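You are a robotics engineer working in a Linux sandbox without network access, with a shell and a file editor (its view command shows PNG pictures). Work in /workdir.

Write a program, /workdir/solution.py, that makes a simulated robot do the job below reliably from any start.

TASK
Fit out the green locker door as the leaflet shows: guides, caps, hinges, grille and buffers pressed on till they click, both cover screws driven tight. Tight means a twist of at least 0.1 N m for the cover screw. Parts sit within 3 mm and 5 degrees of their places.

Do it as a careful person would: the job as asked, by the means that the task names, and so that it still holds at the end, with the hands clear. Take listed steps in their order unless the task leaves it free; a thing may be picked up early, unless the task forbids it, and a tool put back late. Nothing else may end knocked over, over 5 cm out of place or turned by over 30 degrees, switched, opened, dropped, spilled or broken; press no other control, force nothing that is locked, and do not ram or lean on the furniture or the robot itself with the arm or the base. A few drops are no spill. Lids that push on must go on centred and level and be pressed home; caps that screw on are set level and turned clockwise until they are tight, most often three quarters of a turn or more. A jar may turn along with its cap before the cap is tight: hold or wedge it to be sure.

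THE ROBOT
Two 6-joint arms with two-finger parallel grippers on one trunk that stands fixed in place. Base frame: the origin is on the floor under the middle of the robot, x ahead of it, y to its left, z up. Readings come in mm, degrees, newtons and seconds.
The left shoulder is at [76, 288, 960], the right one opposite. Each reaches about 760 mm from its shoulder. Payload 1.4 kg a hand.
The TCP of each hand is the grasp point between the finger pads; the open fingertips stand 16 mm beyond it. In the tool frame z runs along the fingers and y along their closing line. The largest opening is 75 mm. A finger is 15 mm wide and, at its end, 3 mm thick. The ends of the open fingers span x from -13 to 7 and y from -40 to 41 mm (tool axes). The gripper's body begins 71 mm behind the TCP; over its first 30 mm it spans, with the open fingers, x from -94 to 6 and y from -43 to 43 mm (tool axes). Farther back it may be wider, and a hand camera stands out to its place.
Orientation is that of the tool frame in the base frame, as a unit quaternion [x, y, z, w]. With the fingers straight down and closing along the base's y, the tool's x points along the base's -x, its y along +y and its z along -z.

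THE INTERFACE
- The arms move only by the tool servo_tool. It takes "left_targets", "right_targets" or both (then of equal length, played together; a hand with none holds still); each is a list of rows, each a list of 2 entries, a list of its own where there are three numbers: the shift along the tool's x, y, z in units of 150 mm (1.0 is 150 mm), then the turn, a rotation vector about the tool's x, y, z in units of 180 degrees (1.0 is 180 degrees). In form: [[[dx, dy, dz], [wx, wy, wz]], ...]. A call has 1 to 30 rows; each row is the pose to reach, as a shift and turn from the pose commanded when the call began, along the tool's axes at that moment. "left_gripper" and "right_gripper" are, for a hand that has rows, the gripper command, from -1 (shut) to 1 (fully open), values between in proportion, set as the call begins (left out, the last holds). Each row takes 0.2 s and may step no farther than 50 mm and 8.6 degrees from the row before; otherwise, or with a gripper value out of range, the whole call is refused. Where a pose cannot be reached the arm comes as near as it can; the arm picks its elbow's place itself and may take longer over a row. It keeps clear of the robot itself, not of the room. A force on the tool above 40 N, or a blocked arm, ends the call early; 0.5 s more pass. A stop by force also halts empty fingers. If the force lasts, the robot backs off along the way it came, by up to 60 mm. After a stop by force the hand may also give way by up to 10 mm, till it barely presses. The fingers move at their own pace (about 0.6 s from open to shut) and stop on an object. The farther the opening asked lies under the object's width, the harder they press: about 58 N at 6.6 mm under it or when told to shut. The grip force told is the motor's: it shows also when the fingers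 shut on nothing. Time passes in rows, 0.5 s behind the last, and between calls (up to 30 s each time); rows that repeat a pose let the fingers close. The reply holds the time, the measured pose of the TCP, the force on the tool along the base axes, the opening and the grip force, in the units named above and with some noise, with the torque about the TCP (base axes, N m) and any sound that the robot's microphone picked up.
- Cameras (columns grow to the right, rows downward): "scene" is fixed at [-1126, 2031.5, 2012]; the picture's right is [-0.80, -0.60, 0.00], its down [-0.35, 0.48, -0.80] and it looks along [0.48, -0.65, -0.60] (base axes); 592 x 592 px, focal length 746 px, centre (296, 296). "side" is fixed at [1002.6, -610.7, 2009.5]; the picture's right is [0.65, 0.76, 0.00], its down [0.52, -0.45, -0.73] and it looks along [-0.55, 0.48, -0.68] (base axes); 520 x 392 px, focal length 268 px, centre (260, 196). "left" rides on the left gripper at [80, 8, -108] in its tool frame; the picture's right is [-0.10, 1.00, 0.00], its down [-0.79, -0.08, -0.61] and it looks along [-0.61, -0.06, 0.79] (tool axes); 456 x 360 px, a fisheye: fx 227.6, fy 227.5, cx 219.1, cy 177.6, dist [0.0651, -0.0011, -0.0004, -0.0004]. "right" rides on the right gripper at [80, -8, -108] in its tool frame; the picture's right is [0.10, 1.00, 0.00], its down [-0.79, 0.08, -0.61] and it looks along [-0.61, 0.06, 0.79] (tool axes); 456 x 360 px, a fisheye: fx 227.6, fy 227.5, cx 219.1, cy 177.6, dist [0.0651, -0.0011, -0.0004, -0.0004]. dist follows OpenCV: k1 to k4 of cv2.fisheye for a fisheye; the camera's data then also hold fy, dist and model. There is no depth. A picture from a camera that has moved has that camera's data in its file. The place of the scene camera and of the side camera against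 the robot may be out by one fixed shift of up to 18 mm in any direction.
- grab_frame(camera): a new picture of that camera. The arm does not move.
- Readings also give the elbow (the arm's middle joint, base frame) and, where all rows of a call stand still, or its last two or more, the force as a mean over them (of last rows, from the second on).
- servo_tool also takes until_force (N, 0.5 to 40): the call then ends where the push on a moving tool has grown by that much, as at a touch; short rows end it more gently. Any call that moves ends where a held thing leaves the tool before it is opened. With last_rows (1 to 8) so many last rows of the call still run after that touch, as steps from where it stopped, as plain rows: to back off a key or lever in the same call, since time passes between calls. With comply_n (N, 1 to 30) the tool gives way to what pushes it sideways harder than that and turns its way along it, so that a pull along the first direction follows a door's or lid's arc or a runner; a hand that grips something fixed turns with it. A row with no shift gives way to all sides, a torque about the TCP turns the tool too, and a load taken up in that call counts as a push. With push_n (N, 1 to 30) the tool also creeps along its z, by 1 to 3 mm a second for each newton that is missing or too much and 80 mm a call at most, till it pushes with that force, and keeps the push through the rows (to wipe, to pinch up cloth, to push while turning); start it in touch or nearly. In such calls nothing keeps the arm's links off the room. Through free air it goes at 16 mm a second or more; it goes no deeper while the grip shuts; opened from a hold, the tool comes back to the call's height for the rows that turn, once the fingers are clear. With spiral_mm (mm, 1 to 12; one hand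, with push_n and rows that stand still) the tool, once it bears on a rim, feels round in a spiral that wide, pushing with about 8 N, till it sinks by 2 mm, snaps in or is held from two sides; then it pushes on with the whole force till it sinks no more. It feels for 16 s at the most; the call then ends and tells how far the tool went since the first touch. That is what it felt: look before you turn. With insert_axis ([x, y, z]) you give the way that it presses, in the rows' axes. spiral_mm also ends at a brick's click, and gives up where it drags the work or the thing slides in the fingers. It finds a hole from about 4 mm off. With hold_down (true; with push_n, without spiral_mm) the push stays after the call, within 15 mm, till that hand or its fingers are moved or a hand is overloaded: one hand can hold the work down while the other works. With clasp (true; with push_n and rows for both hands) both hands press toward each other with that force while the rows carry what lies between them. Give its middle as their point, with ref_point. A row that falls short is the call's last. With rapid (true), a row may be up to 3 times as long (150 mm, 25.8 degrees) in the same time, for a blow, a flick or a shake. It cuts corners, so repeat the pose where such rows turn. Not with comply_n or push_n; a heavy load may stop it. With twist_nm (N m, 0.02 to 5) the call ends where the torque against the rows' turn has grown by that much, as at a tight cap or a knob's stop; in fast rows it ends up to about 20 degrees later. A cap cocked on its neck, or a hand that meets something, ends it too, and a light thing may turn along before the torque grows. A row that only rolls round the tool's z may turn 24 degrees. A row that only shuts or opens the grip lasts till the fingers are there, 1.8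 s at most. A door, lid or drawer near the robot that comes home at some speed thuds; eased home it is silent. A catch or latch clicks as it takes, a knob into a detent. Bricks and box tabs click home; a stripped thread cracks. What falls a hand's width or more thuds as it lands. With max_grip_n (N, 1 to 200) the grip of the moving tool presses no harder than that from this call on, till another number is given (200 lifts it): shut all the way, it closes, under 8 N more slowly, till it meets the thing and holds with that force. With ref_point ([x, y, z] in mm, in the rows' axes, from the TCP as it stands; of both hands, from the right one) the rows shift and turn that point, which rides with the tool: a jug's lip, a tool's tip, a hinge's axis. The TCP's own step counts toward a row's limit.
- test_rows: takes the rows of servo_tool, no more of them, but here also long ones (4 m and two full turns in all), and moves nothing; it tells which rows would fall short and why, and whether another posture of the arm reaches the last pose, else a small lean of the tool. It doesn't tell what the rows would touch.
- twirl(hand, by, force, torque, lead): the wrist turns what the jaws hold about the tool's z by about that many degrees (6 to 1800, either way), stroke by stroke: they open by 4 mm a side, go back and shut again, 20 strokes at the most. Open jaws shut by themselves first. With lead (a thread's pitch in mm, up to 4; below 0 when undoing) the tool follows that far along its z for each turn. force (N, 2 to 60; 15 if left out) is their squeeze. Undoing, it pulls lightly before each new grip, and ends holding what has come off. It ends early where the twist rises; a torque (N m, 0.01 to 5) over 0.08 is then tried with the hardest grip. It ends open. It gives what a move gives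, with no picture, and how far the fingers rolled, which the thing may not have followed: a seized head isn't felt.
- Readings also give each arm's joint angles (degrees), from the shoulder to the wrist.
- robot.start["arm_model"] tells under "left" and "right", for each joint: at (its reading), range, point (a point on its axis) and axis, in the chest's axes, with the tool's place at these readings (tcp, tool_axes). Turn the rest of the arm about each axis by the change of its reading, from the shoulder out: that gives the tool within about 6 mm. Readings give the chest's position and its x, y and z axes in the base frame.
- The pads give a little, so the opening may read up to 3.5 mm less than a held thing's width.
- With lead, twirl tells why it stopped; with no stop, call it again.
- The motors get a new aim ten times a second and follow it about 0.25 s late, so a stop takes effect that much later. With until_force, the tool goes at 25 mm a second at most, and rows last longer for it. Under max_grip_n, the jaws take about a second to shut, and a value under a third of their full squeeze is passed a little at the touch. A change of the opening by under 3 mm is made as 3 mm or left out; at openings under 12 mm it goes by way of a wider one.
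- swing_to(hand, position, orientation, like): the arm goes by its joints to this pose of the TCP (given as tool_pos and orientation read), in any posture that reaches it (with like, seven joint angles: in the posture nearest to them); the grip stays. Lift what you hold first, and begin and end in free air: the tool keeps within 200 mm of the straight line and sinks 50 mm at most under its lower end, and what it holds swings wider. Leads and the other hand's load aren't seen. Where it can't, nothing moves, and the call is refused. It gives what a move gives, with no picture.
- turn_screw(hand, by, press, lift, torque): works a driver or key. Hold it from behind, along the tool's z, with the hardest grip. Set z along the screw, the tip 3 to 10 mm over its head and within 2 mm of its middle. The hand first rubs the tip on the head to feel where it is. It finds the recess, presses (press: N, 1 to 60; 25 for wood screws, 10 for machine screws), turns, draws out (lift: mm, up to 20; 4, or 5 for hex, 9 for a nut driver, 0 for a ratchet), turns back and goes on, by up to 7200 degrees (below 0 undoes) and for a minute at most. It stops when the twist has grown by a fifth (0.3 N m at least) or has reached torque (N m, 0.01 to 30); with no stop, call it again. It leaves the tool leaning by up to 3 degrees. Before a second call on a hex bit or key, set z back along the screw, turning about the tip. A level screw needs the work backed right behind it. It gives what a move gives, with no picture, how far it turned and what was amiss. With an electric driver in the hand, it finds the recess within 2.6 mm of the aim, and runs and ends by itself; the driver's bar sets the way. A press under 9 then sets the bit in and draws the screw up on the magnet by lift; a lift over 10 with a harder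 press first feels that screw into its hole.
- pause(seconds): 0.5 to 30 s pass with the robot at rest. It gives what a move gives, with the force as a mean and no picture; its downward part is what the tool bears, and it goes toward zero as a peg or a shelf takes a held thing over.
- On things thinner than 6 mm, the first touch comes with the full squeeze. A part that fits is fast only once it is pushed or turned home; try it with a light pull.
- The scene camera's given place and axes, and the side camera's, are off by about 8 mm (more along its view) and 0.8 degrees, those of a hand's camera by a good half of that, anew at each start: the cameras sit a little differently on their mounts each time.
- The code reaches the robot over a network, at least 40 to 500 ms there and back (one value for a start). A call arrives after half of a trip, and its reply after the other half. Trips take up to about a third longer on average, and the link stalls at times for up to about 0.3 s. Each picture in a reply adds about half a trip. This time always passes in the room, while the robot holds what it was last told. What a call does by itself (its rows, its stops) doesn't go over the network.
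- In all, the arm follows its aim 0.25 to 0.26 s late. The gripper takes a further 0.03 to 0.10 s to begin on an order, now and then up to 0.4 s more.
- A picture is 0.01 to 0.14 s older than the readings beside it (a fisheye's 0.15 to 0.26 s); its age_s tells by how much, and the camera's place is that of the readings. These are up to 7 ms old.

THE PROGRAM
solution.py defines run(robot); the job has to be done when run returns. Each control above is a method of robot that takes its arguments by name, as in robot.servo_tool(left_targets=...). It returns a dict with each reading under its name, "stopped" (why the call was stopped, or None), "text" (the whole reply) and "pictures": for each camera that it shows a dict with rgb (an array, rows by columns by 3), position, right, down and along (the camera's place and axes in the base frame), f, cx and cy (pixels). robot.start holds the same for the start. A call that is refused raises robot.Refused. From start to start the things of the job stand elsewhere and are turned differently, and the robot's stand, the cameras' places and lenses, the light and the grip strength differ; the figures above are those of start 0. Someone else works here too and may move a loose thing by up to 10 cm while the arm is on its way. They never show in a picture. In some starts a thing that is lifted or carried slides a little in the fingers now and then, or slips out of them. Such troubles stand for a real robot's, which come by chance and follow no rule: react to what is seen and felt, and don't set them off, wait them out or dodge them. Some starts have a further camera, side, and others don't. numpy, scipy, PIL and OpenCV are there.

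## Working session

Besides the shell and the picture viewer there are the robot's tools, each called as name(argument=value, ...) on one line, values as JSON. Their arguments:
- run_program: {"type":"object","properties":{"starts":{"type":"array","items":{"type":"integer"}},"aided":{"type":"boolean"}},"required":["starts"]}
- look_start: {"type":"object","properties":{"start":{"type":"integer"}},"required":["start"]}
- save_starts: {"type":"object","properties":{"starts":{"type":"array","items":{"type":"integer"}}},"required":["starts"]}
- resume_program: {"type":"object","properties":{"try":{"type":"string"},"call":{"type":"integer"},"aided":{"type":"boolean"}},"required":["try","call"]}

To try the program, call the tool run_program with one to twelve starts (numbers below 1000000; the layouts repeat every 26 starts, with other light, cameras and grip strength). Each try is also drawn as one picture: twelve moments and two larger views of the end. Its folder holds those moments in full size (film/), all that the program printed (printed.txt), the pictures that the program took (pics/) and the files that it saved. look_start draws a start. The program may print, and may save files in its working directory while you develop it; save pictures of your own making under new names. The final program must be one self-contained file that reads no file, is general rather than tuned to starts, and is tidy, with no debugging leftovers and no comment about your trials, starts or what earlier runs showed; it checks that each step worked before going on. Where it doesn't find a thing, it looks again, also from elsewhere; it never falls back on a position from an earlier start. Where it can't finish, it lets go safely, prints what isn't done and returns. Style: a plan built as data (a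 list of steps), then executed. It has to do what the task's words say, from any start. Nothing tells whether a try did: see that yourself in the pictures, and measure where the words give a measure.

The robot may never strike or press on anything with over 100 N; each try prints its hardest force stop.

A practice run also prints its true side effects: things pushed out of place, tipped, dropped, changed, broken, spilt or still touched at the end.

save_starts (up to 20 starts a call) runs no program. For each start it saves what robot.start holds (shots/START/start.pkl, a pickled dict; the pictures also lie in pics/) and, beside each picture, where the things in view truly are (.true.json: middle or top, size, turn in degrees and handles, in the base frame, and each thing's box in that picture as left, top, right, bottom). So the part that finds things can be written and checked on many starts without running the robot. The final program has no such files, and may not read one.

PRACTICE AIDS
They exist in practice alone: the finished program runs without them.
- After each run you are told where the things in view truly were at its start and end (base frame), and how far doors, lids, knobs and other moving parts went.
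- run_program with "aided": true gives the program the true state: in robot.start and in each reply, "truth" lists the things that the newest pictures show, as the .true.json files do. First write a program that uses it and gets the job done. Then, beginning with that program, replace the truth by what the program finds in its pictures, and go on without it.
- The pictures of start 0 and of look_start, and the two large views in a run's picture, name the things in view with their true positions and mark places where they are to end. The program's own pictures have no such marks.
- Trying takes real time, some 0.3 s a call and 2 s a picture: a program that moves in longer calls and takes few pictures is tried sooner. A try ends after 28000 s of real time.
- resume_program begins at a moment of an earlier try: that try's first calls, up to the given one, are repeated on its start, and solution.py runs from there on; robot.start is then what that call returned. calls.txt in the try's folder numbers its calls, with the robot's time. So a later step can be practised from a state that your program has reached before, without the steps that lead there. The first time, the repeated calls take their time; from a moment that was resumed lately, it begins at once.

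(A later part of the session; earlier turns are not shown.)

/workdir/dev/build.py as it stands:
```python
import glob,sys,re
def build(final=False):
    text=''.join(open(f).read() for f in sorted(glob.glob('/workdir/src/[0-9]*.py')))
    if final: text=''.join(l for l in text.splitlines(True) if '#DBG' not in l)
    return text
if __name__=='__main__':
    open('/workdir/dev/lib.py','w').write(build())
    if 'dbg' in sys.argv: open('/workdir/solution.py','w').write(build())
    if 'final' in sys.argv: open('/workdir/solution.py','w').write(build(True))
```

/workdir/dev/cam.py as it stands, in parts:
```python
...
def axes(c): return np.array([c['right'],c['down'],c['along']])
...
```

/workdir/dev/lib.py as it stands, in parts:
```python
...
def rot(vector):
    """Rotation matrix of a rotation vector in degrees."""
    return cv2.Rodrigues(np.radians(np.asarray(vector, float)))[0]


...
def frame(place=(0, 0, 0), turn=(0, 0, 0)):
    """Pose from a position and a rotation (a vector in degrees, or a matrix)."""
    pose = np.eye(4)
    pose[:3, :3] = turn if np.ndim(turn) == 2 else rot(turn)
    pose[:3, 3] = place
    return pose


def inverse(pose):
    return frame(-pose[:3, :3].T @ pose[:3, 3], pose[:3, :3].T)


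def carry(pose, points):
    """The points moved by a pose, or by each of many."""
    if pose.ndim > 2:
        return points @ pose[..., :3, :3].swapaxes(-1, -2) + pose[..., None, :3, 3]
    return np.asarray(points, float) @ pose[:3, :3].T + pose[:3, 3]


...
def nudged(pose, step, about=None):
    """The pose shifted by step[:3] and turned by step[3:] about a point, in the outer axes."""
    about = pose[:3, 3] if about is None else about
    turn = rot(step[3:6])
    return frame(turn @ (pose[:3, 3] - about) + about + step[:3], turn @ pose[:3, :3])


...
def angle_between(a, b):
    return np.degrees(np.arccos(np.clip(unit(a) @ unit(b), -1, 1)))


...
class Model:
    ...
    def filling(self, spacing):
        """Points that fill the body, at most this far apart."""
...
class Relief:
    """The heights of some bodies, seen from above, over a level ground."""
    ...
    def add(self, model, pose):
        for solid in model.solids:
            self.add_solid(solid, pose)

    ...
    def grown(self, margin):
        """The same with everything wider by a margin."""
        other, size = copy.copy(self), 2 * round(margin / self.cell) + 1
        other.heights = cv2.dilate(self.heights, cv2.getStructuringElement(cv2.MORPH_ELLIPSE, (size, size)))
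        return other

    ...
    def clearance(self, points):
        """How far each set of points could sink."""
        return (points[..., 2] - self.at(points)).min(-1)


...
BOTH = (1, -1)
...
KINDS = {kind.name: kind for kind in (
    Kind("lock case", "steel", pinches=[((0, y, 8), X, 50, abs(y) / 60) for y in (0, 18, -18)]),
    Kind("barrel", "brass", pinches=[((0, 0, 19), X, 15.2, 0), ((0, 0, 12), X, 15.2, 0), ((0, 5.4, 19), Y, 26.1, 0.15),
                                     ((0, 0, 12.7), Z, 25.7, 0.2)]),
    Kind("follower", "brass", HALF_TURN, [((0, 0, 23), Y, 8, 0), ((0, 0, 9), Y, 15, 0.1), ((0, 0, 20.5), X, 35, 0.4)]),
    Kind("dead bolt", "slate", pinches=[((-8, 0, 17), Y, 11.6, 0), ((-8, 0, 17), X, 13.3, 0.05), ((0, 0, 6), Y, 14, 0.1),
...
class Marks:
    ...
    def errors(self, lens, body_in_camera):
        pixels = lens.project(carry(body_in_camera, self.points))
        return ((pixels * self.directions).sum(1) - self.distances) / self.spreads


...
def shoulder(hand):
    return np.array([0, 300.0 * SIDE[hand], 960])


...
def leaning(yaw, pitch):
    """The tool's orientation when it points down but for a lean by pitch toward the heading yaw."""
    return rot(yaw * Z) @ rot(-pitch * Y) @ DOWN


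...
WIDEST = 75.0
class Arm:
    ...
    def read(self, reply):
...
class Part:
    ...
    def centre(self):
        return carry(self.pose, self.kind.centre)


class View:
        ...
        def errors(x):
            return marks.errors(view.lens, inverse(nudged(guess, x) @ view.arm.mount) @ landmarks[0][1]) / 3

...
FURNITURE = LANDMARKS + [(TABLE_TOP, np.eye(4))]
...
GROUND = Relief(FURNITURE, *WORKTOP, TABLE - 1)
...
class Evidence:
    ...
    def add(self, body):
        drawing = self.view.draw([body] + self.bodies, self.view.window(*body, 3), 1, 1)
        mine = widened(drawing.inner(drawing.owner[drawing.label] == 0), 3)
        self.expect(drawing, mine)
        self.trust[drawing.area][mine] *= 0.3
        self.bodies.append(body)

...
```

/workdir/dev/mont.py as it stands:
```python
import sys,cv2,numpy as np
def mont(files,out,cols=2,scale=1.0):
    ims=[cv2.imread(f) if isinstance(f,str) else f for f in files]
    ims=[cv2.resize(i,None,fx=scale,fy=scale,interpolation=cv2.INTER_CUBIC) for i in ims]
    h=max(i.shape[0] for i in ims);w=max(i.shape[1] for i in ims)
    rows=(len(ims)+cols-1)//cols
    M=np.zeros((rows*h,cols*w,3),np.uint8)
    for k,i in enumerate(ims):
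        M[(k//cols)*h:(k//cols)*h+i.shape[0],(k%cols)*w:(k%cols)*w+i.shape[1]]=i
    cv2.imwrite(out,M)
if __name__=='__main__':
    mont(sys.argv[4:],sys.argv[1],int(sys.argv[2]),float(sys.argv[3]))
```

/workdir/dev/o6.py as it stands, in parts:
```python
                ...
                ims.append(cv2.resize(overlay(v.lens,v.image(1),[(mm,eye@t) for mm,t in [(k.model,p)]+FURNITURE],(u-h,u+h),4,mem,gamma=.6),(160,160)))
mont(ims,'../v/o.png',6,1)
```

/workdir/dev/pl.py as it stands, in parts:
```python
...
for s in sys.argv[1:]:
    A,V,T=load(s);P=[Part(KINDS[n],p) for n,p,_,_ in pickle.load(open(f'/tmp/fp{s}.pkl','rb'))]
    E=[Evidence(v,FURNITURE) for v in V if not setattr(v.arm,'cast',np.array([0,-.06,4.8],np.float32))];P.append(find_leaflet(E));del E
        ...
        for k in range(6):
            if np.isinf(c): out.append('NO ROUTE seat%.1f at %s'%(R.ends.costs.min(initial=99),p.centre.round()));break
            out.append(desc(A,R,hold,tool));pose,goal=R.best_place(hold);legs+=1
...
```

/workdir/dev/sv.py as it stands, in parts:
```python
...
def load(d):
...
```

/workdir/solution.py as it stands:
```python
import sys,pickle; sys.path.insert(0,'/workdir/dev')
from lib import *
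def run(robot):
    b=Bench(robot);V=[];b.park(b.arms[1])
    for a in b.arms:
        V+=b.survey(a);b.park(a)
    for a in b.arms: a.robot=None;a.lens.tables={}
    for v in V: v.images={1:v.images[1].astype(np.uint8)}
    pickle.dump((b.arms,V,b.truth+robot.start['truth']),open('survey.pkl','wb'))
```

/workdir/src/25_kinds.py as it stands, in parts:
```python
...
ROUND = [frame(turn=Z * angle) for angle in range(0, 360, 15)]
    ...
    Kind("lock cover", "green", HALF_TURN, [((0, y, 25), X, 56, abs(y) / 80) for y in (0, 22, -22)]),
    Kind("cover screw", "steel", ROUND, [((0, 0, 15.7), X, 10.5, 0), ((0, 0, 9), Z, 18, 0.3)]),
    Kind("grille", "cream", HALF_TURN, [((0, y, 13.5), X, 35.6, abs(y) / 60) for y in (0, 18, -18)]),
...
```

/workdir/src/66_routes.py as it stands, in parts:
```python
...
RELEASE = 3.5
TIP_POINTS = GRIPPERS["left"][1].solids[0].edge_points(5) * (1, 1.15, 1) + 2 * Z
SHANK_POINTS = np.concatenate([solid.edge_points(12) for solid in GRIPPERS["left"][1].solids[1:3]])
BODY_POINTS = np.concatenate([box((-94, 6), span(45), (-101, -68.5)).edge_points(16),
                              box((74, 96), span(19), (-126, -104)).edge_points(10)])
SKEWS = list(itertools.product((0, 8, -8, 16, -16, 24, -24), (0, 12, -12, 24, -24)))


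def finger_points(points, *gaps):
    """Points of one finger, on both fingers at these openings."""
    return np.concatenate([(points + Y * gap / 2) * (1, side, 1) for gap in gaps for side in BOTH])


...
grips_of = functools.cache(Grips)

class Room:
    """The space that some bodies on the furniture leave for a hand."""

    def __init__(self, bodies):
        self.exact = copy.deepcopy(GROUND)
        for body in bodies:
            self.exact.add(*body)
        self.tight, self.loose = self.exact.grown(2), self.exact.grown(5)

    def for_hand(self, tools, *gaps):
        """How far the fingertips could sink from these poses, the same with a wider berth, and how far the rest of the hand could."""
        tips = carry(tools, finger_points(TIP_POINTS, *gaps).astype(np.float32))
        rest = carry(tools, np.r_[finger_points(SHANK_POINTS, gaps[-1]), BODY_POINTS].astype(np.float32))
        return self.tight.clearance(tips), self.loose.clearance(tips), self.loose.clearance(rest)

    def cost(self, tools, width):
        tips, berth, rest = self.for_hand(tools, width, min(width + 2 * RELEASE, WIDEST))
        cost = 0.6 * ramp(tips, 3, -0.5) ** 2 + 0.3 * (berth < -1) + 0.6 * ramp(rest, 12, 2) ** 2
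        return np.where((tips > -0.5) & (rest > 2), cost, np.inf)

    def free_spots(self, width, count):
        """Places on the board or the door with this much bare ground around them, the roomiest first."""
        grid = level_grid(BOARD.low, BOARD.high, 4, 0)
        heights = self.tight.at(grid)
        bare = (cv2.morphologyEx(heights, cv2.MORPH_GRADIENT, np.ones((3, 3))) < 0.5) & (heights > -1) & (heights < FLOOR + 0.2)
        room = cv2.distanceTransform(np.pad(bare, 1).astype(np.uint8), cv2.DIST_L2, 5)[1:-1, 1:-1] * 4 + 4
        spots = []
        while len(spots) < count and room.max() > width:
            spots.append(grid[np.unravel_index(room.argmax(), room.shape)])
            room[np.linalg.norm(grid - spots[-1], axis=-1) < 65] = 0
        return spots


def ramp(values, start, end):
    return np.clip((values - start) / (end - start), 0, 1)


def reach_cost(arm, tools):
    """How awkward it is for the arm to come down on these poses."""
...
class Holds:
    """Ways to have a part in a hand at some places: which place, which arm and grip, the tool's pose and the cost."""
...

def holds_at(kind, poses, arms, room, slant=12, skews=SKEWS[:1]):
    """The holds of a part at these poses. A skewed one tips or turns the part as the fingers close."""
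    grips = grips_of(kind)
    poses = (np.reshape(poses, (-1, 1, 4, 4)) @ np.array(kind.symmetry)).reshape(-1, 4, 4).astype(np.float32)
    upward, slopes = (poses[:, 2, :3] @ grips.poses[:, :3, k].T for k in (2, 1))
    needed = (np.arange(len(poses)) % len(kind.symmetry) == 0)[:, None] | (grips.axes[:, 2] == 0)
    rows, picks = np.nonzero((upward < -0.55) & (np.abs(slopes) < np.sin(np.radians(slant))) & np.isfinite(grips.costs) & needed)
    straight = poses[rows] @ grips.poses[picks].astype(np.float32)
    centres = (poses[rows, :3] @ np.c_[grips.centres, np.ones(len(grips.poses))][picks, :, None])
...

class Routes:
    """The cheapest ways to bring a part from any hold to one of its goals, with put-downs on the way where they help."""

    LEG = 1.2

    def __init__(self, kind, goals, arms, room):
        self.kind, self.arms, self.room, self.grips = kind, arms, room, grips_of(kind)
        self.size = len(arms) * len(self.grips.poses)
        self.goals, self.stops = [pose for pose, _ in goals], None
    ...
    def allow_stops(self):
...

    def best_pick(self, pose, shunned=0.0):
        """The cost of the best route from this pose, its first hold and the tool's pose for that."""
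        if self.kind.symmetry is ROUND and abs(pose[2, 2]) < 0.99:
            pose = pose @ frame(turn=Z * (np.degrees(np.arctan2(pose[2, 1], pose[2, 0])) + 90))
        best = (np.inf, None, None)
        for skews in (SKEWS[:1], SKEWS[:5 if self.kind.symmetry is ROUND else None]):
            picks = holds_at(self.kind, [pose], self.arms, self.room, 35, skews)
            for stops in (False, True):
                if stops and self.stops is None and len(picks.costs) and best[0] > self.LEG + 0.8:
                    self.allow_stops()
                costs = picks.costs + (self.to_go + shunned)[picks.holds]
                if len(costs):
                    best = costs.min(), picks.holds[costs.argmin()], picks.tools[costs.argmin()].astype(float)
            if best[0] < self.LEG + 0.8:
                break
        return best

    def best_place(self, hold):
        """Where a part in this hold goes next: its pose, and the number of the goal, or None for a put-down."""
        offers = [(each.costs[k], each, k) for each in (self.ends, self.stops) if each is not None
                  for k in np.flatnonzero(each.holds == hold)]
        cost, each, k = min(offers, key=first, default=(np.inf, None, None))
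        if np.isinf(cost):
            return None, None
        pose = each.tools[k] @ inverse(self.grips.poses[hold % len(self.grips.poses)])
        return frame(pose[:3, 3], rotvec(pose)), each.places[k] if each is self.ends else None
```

```bash
cd /workdir/dev; cat > o7.py <<'E'
from sv import *
from mont import mont
C=[('45',(-208,-200,-7)),('45',(134,-151,7)),('29',(-11,439,2)),('29',(-100,-193,5)),('27',(165,-62,-5)),('33',(-211,308,2)),('33',(122,-210,7)),('46',(-215,267,-5)),('46',(-148,-254,5)),('46',(-209,-244,-7)),('46',(198,-299,-5)),('46',(161,-101,-5)),('47',(-211,-201,-6)),('38',(-213,-236,-7)),('26',(195,34,-5))]
ims=[]
for s,c in C:
    A,V,T=load(s);P=[Part(KINDS[n],p) for n,p,_,_ in pickle.load(open(f'/tmp/fp{s}.pkl','rb'))]
    R=Relief(FURNITURE+[p.body for p in P],np.array(c[:2])-48,np.array(c[:2])+48,-20,.5)
    im=cv2.applyColorMap(np.clip((R.heights[::-1,::-1]+20)*4.5,0,255).astype(np.uint8),cv2.COLORMAP_TURBO)[:190,:190].copy()
    rs=[np.linalg.norm((carry(nudged(a.base,a.errors[12:18],carry(a.base,shoulder(a.hand))),shoulder(a.hand)+60*X)-c)[:2]) for a in A]
    cv2.putText(im,'%s r %d %d'%(s,*rs),(2,12),0,.45,(255,255,255),1);ims.append(im)
mont(ims,'../v/o.png',5,1)
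E
python o7.py
```

```text
(no output)
```

View /workdir/v/o.png

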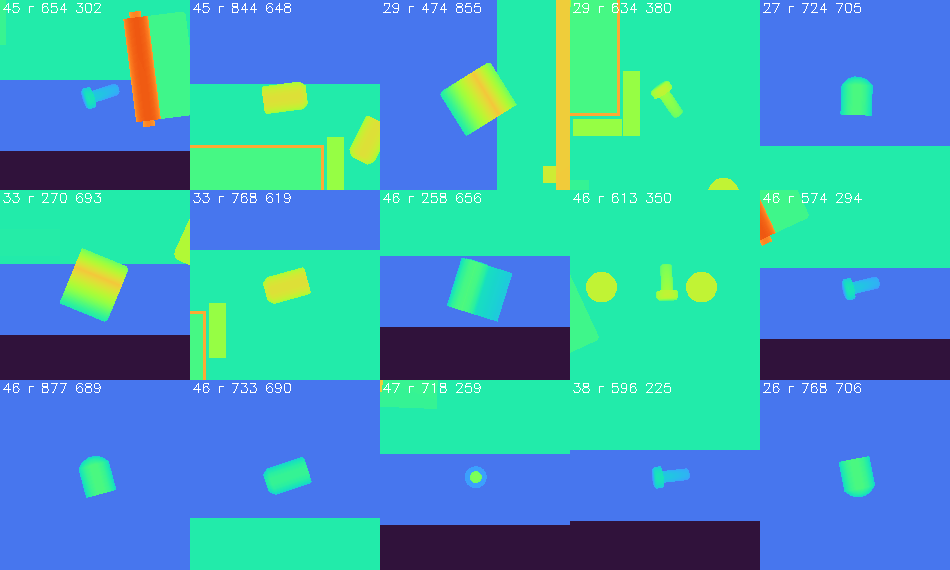

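```bash
cd /workdir
python - <<'E'
p='/workdir/src/66_routes.py';s=open(p).read()
s=s.replace("SKEWS = list(itertools.product((0, 8, -8, 16, -16, 24, -24), (0, 12, -12, 24, -24)))\n","")
s=s.replace('''    return np.concatenate([(points + Y * gap / 2) * (1, side, 1) for gap in gaps for side in BOTH])
''','''    return np.concatenate([(points + Y * np.asarray(gap)[..., None, None] / 2) * (1, side, 1) for gap in gaps for side in BOTH], -2)
''')
a=s.index('class Room:');b=s.index('    def free_spots')
s=s[:a]+'''class Room:
    """The space that some bodies on the furniture leave for a hand."""

    def __init__(self, bodies):
        self.exact = copy.deepcopy(GROUND)
        for body in bodies:
            self.exact.add(*body)
        self.close, self.tight, self.loose = (self.exact.grown(margin) for margin in (1, 2, 5))

    def for_tips(self, tools, *gaps, reliefs=None):
        """How far the fingertips could sink from these poses, with a narrow and with a wide berth."""
        tips = carry(tools, finger_points(TIP_POINTS, *gaps).astype(np.float32))
        return [relief.clearance(tips) for relief in reliefs or (self.tight, self.loose)]

    def for_rest(self, tools, gap):
        """How far the rest of the hand could sink."""
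        return np.minimum(*(self.loose.clearance(carry(tools, points.astype(np.float32)))
                            for points in (finger_points(SHANK_POINTS, gap), BODY_POINTS)))

    def cost(self, tools, width):
        opened = min(width + 2 * RELEASE, WIDEST)
        (tips, berth), rest = self.for_tips(tools, width, opened), self.for_rest(tools, opened)
        cost = 0.6 * ramp(tips, 3, -0.5) ** 2 + 0.3 * (berth < -1) + 0.6 * ramp(rest, 12, 2) ** 2
        return np.where((tips > -0.5) & (rest > 2), cost, np.inf)

'''+s[b:]
a=s.index('def holds_at');b=s.index('class Routes')
s=s[:a]+'''def holds_at(kind, poses, arms, room, slant):
    """The holds of a part at these poses, with the closing line no steeper than the slant."""
    grips, poses = grips_of(kind), np.reshape(poses, (-1, 1, 4, 4))
    if kind.symmetry is ROUND:
        spins = np.arctan2(poses[:, 0, 2, 1], poses[:, 0, 2, 0]) + np.pi / 2
        poses = poses @ np.reshape([frame(turn=Z * np.degrees(spin)) for spin in spins], poses.shape)
    poses = (poses @ np.array(kind.symmetry)).reshape(-1, 4, 4).astype(np.float32)
    upward, slopes = (poses[:, 2, :3] @ grips.poses[:, :3, k].T.astype(np.float32) for k in (2, 1))
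    needed = (np.arange(len(poses)) % len(kind.symmetry) == 0)[:, None] | (grips.axes[:, 2] == 0)
    rows, picks = np.nonzero((upward < -0.55) & (np.abs(slopes) < np.sin(np.radians(slant))) & np.isfinite(grips.costs) & needed)
    tools = poses[rows] @ grips.poses[picks].astype(np.float32)
    corners = carry(tools, np.array([(6.3, 0, 16.7), (-5.5, 0, 16.7), (96, 0, -104), (-94, 0, -68.5)], np.float32))
    likely = np.flatnonzero(GROUND.clearance(corners) > -4)
    costs = np.full((len(arms), len(tools)), np.inf)
    costs[:, likely] = [reach_cost(arm, tools[likely]) for arm in arms]
    for width in np.unique(grips.widths):
        mine = np.flatnonzero(np.isfinite(costs).any(0) & (grips.widths[picks] == width))
        for some in np.array_split(mine, 1 + len(mine) // 500):
            costs[:, some] += room.cost(tools[some], width)
    costs += grips.costs[picks] + 0.25 * (upward[rows, picks] + 1) + 1.5 * np.abs(slopes[rows, picks])
    hands, chosen = np.nonzero(np.isfinite(costs))
    return Holds(rows[chosen] // len(kind.symmetry), hands * len(grips.poses) + picks[chosen], tools[chosen], costs[hands, chosen])


'''+s[b:]
a=s.index('    def best_pick');b=s.index('    def best_place')
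s=s[:a]+'''    def best_pick(self, pose, shunned=0.0):
        """The cost of the best route from this pose, its first hold and the tool's pose for that."""
        picks = holds_at(self.kind, [pose], self.arms, self.room, 35)
        if not len(picks.costs):
            return np.inf, None, None
        if self.stops is None and (picks.costs + (self.to_go + shunned)[picks.holds]).min() > self.LEG + 0.8:
            self.allow_stops()
        costs = picks.costs + (self.to_go + shunned)[picks.holds]
        return costs.min(), picks.holds[costs.argmin()], picks.tools[costs.argmin()].astype(float)

'''+s[b:]
s+='''

def on_pads(points, inset):
    """Which points, in the tool's frame, lie between the pads by at least the inset."""
    x, z = points[..., 0], points[..., 2]
    return (x < 6.3 - inset) & (z < 16 - inset) & (z > -12) & (x - z > -21.5 + 1.4 * inset)


def rough_grips(part, arms, room):
    """Grips that need not fit a part's faces, for getting it out of a tight place: cost, arm, tool's pose and opening."""
    kind = part.kind
    points = carry(part.pose, kind.filling[np.random.default_rng(0).permutation(len(kind.filling))[:900]]).astype(np.float32)
    found = []
    for heading in range(0, 360, 12):
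        ahead, leans = rot(heading * Z)[:, 0], np.array(list(itertools.product(range(-40, 53, 6), range(-28, 29, 7))))
        turns = np.array([frame(turn=rot(heading * Z) @ rot(roll * X) @ leaning(0, pitch)) for pitch, roll in leans], np.float32)
        for along in np.linspace(-1, 1, 7) * min(0.7 * kind.model.radius, 14):
            tools, middle = turns.copy(), part.centre + along * ahead
            near = points[np.abs((points - middle) @ ahead) < 9]
            if len(near) < 20:
                continue
            tools[:, :3, 3] = middle - tools[:, :3, :3] @ (0, 0, 12)
            across = (near - tools[:, None, :3, 3]) @ tools[:, :3, 1:2]
            tools[:, :3, 3] += tools[:, :3, 1] * (across.max(1) + across.min(1)) / 2
            gaps = np.ptp(across, axis=1)[:, 0] + 6
            sinks = np.minimum(room.for_tips(tools, gaps - 8, gaps, reliefs=[room.close])[0] - 0.8, room.for_rest(tools, gaps) - 2)
            tools[:, 2, 3] -= np.minimum(sinks, 3)
            reaches = np.array([reach_cost(arm, tools) for arm in arms])
            for k in np.flatnonzero(np.isfinite(reaches).any(0) & (gaps < WIDEST)):
                local = carry(inverse(tools[k]), points)
                held, around = local[on_pads(local, 1)], local[on_pads(local, -2.5)]
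                if len(held) < 15:
                    continue
                sides = [held[side * held[:, 1] > (side * held[:, 1]).max() - 0.7] for side in BOTH]
                line = sides[0].mean(0) - sides[1].mean(0)
                wedge = max((side * around[:, 1]).max() - (side * held[:, 1]).max() for side in BOTH)
                spare = gaps[k] / 2 - np.abs(around[:, 1]).max()
                cost = (angle_between(line, Y) / 25) ** 2 + (wedge / 1.3) ** 2 + 8 / np.sqrt(len(held)) + abs(leans[k, 1]) / 50 + abs(along) / 30
                if spare > 1.5 and line[1] > 3:
                    found.append((cost + reaches[:, k].min(), arms[reaches[:, k].argmin()], tools[k].astype(float), gaps[k]))
    found = sorted(found, key=first)[:150]
    return sorted(((cost + 0.5 * sum(tips < 0 for tips in room.for_tips(tool, gap, gap + 3)), arm, tool, gap)
                   for cost, arm, tool, gap in found), key=first)
'''
open(p,'w').write(s)
p='/workdir/src/25_kinds.py';s=open(p).read()
s=s.replace("((0, 0, 9), Z, 18, 0.3)]","((0, 0, 7), X, 6, 0.3)]")
open(p,'w').write(s)
p='/workdir/dev/pl.py';s=open(p).read()
s=s.replace("p.centre.round()));break","p.centre.round()));t1=time.time();g=rough_grips(p,A,R.room);out.append('rough %.0fs '%(time.time()-t1)+(' '.join('%.1f p%d r%d gap%d'%(c,np.degrees(np.arcsin(-T[2,0])),np.degrees(np.arcsin(T[2,1])),gap) for c,a,T,gap in g[:1])));break")
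open(p,'w').write(s)
E
cd dev; python build.py; export OMP_NUM_THREADS=1 OPENBLAS_NUM_THREADS=1; (python pl.py 45 26 29 41 48 27 > /tmp/a.out 2>&1 &) ; timeout 560 python pl.py 33 46 36 63 47 38 > /tmp/b.out 2>&1; sleep 20; grep -ahE "==|NO ROUTE|legs|absent|Error" /tmp/a.out /tmp/b.out | cut -c1-150
```

```text
== 45 [576. -60. 760.]
cover screw inf 2s NO ROUTE seat0.3 at [-208. -200.   -7.] | rough 2s 4.2 p31 r6 gap17
hinge       inf 6s NO ROUTE seat99.0 at [-194. -226.   12.] | rough 3s 0.6 p-40 r0 gap62
buffer      inf 1s NO ROUTE seat0.4 at [ 112. -192.    7.] | rough 1s 0.9 p44 r0 gap19
legs 24
== 26 [ 540. -120.  770.]
push cap    inf 1s NO ROUTE seat0.1 at [195.  34.  -5.] | rough 1s 
legs 23
== 29 [540. -24. 760.]
rod guide   inf 3s NO ROUTE seat0.1 at [-11. 439.   2.] | rough 3s 0.6 p-10 r0 gap31
cover screw inf 3s NO ROUTE seat0.3 at [-100. -193.    5.] | rough 3s 0.5 p1 r0 gap24
legs 26
== 41 [492. -72. 760.]
hinge       inf 1s NO ROUTE seat0.2 at [ 156. -361.   -0.] | rough 1s 0.5 p44 r0 gap62
legs 22
== 48 [ 534. -114.  750.]
buffer      inf 1s NO ROUTE seat0.4 at [ 178. -215.   -5.] | rough 1s 0.7 p44 r0 gap28
legs 23
== 27 [528.  30. 760.]
hinge       inf 3s NO ROUTE seat0.2 at [-207. -211.   -0.] | rough 3s 0.5 p8 r0 gap62
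push cap    inf 1s NO ROUTE seat0.4 at [165. -62.  -5.] | rough 1s 
legs 24
== 33 [528.  30. 760.]
rod guide   inf 3s NO ROUTE seat0.1 at [-211.  308.    2.] | rough 3s 0.5 p-28 r0 gap31
legs 22
== 46 [522.  18. 770.]
barrel      inf 2s NO ROUTE seat0.2 at [-215.  267.   -5.] | rough 2s 0.9 p14 r0 gap33
cover screw inf 3s NO ROUTE seat0.3 at [-148. -254.    5.] | rough 3s 0.3 p1 r0 gap24
cover screw inf 2s NO ROUTE seat0.3 at [-209. -244.   -7.] | rough 2s 1.5 p8 r0 gap24
push cap    inf 1s NO ROUTE seat0.4 at [ 198. -299.   -5.] | rough 1s 1.1 p49 r0 gap21
buffer      inf 1s NO ROUTE seat0.4 at [ 161. -101.   -5.] | rough 1s 30.2 p48 r-14 gap29
legs 20
== 36 [ 540. -162.  790.]
legs 26
== 63 [528. -60. 750.]
cover screw absent
hinge       inf 3s NO ROUTE seat0.2 at [-210. -299.   -0.] | rough 3s 0.4 p-33 r0 gap62
legs 23
== 47 [ 534. -174.  780.]
dead bolt   inf 1s NO ROUTE seat0.2 at [148. 248.   4.] | rough 1s 1.0 p44 r0 gap44
rod guide   inf 3s NO ROUTE seat0.1 at [-98. 221.   8.] | rough 3s 0.5 p-10 r0 gap40
cover screw inf 5s NO ROUTE seat0.3 at [-211. -201.   -6.] | rough 3s 0.7 p-28 r0 gap16
legs 22
== 38 [474. -18. 760.]
cover screw inf 2s NO ROUTE seat0.3 at [-213. -236.   -7.] | rough 2s 0.5 p8 r0 gap24
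legs 22
```

```bash
cd /workdir; wc -l src/*.py dev/*.py 2>/dev/null; ls; ls dev dev/src 2>/dev/null
```

```text
   247 src/10_geometry.py
   116 src/20_models.py
    80 src/25_kinds.py
   229 src/30_vision.py
    68 src/40_kinematics.py
   174 src/50_arm.py
   148 src/60_bench.py
   331 src/64_finding.py
   233 src/66_routes.py
    80 src/70_survey.py
    47 src/80_plan.py
     2 src/99_debug.py
    53 dev/ba0.py
    25 dev/base0.py
     9 dev/build.py
    35 dev/cam.py
    34 dev/d1.py
    12 dev/dbg.py
    95 dev/exp.py
    14 dev/f1.py
    12 dev/f2.py
     7 dev/f3.py
    33 dev/fit_hand.py
    45 dev/fit_hand2.py
    18 dev/fp.py
    26 dev/g1.py
    16 dev/j1.py
    27 dev/j2.py
    30 dev/kin.py
    41 dev/l1.py
    30 dev/l2.py
    19 dev/l3.py
    20 dev/l4.py
    17 dev/l5.py
  1755 dev/lib.py
    12 dev/mont.py
    10 dev/o1.py
    22 dev/o2.py
    11 dev/o3.py
     6 dev/o4.py
    16 dev/o5.py
    15 dev/o6.py
    11 dev/o7.py
    25 dev/pl.py
    14 dev/plot.py
    26 dev/ps.py
    26 dev/q1.py
    12 dev/q2.py
    94 dev/r6.py
    43 dev/refine.py
    21 dev/s1.py
     9 dev/s2.py
    16 dev/s3.py
     8 dev/s4.py
    41 dev/s5.py
    18 dev/s6.py
    21 dev/s7.py
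    46 dev/sf.py
   122 dev/shape.py
    46 dev/sv.py
  4819 total
dev
pics
runs
shots
solution.py
src
start0
v
dev:
__pycache__
ba0.pkl
ba0.py
base0.py
build.py
cam.py
d1.py
dbg.py
exp.py
f1.py
f2.py
f3.py
fit_hand.py
fit_hand2.py
fp.py
g1.py
hand0.pkl
j1.py
j2.py
kin.py
l1.pkl
l1.py
l2.py
l3.py
l4.py
l5.py
last.sh
lib.py
mont.py
o1.py
o2.py
o3.py
o4.py
o5.py
o6.py
o7.py
pl.py
plot.py
ps.py
q1.py
q2.py
r6.py
refine.py
s1.py
s2.py
s3.py
s4.py
s5.py
s6.py
s7.py
scene6.pkl
sf.py
shape.json
shape.py
sv.py
t.sh
```

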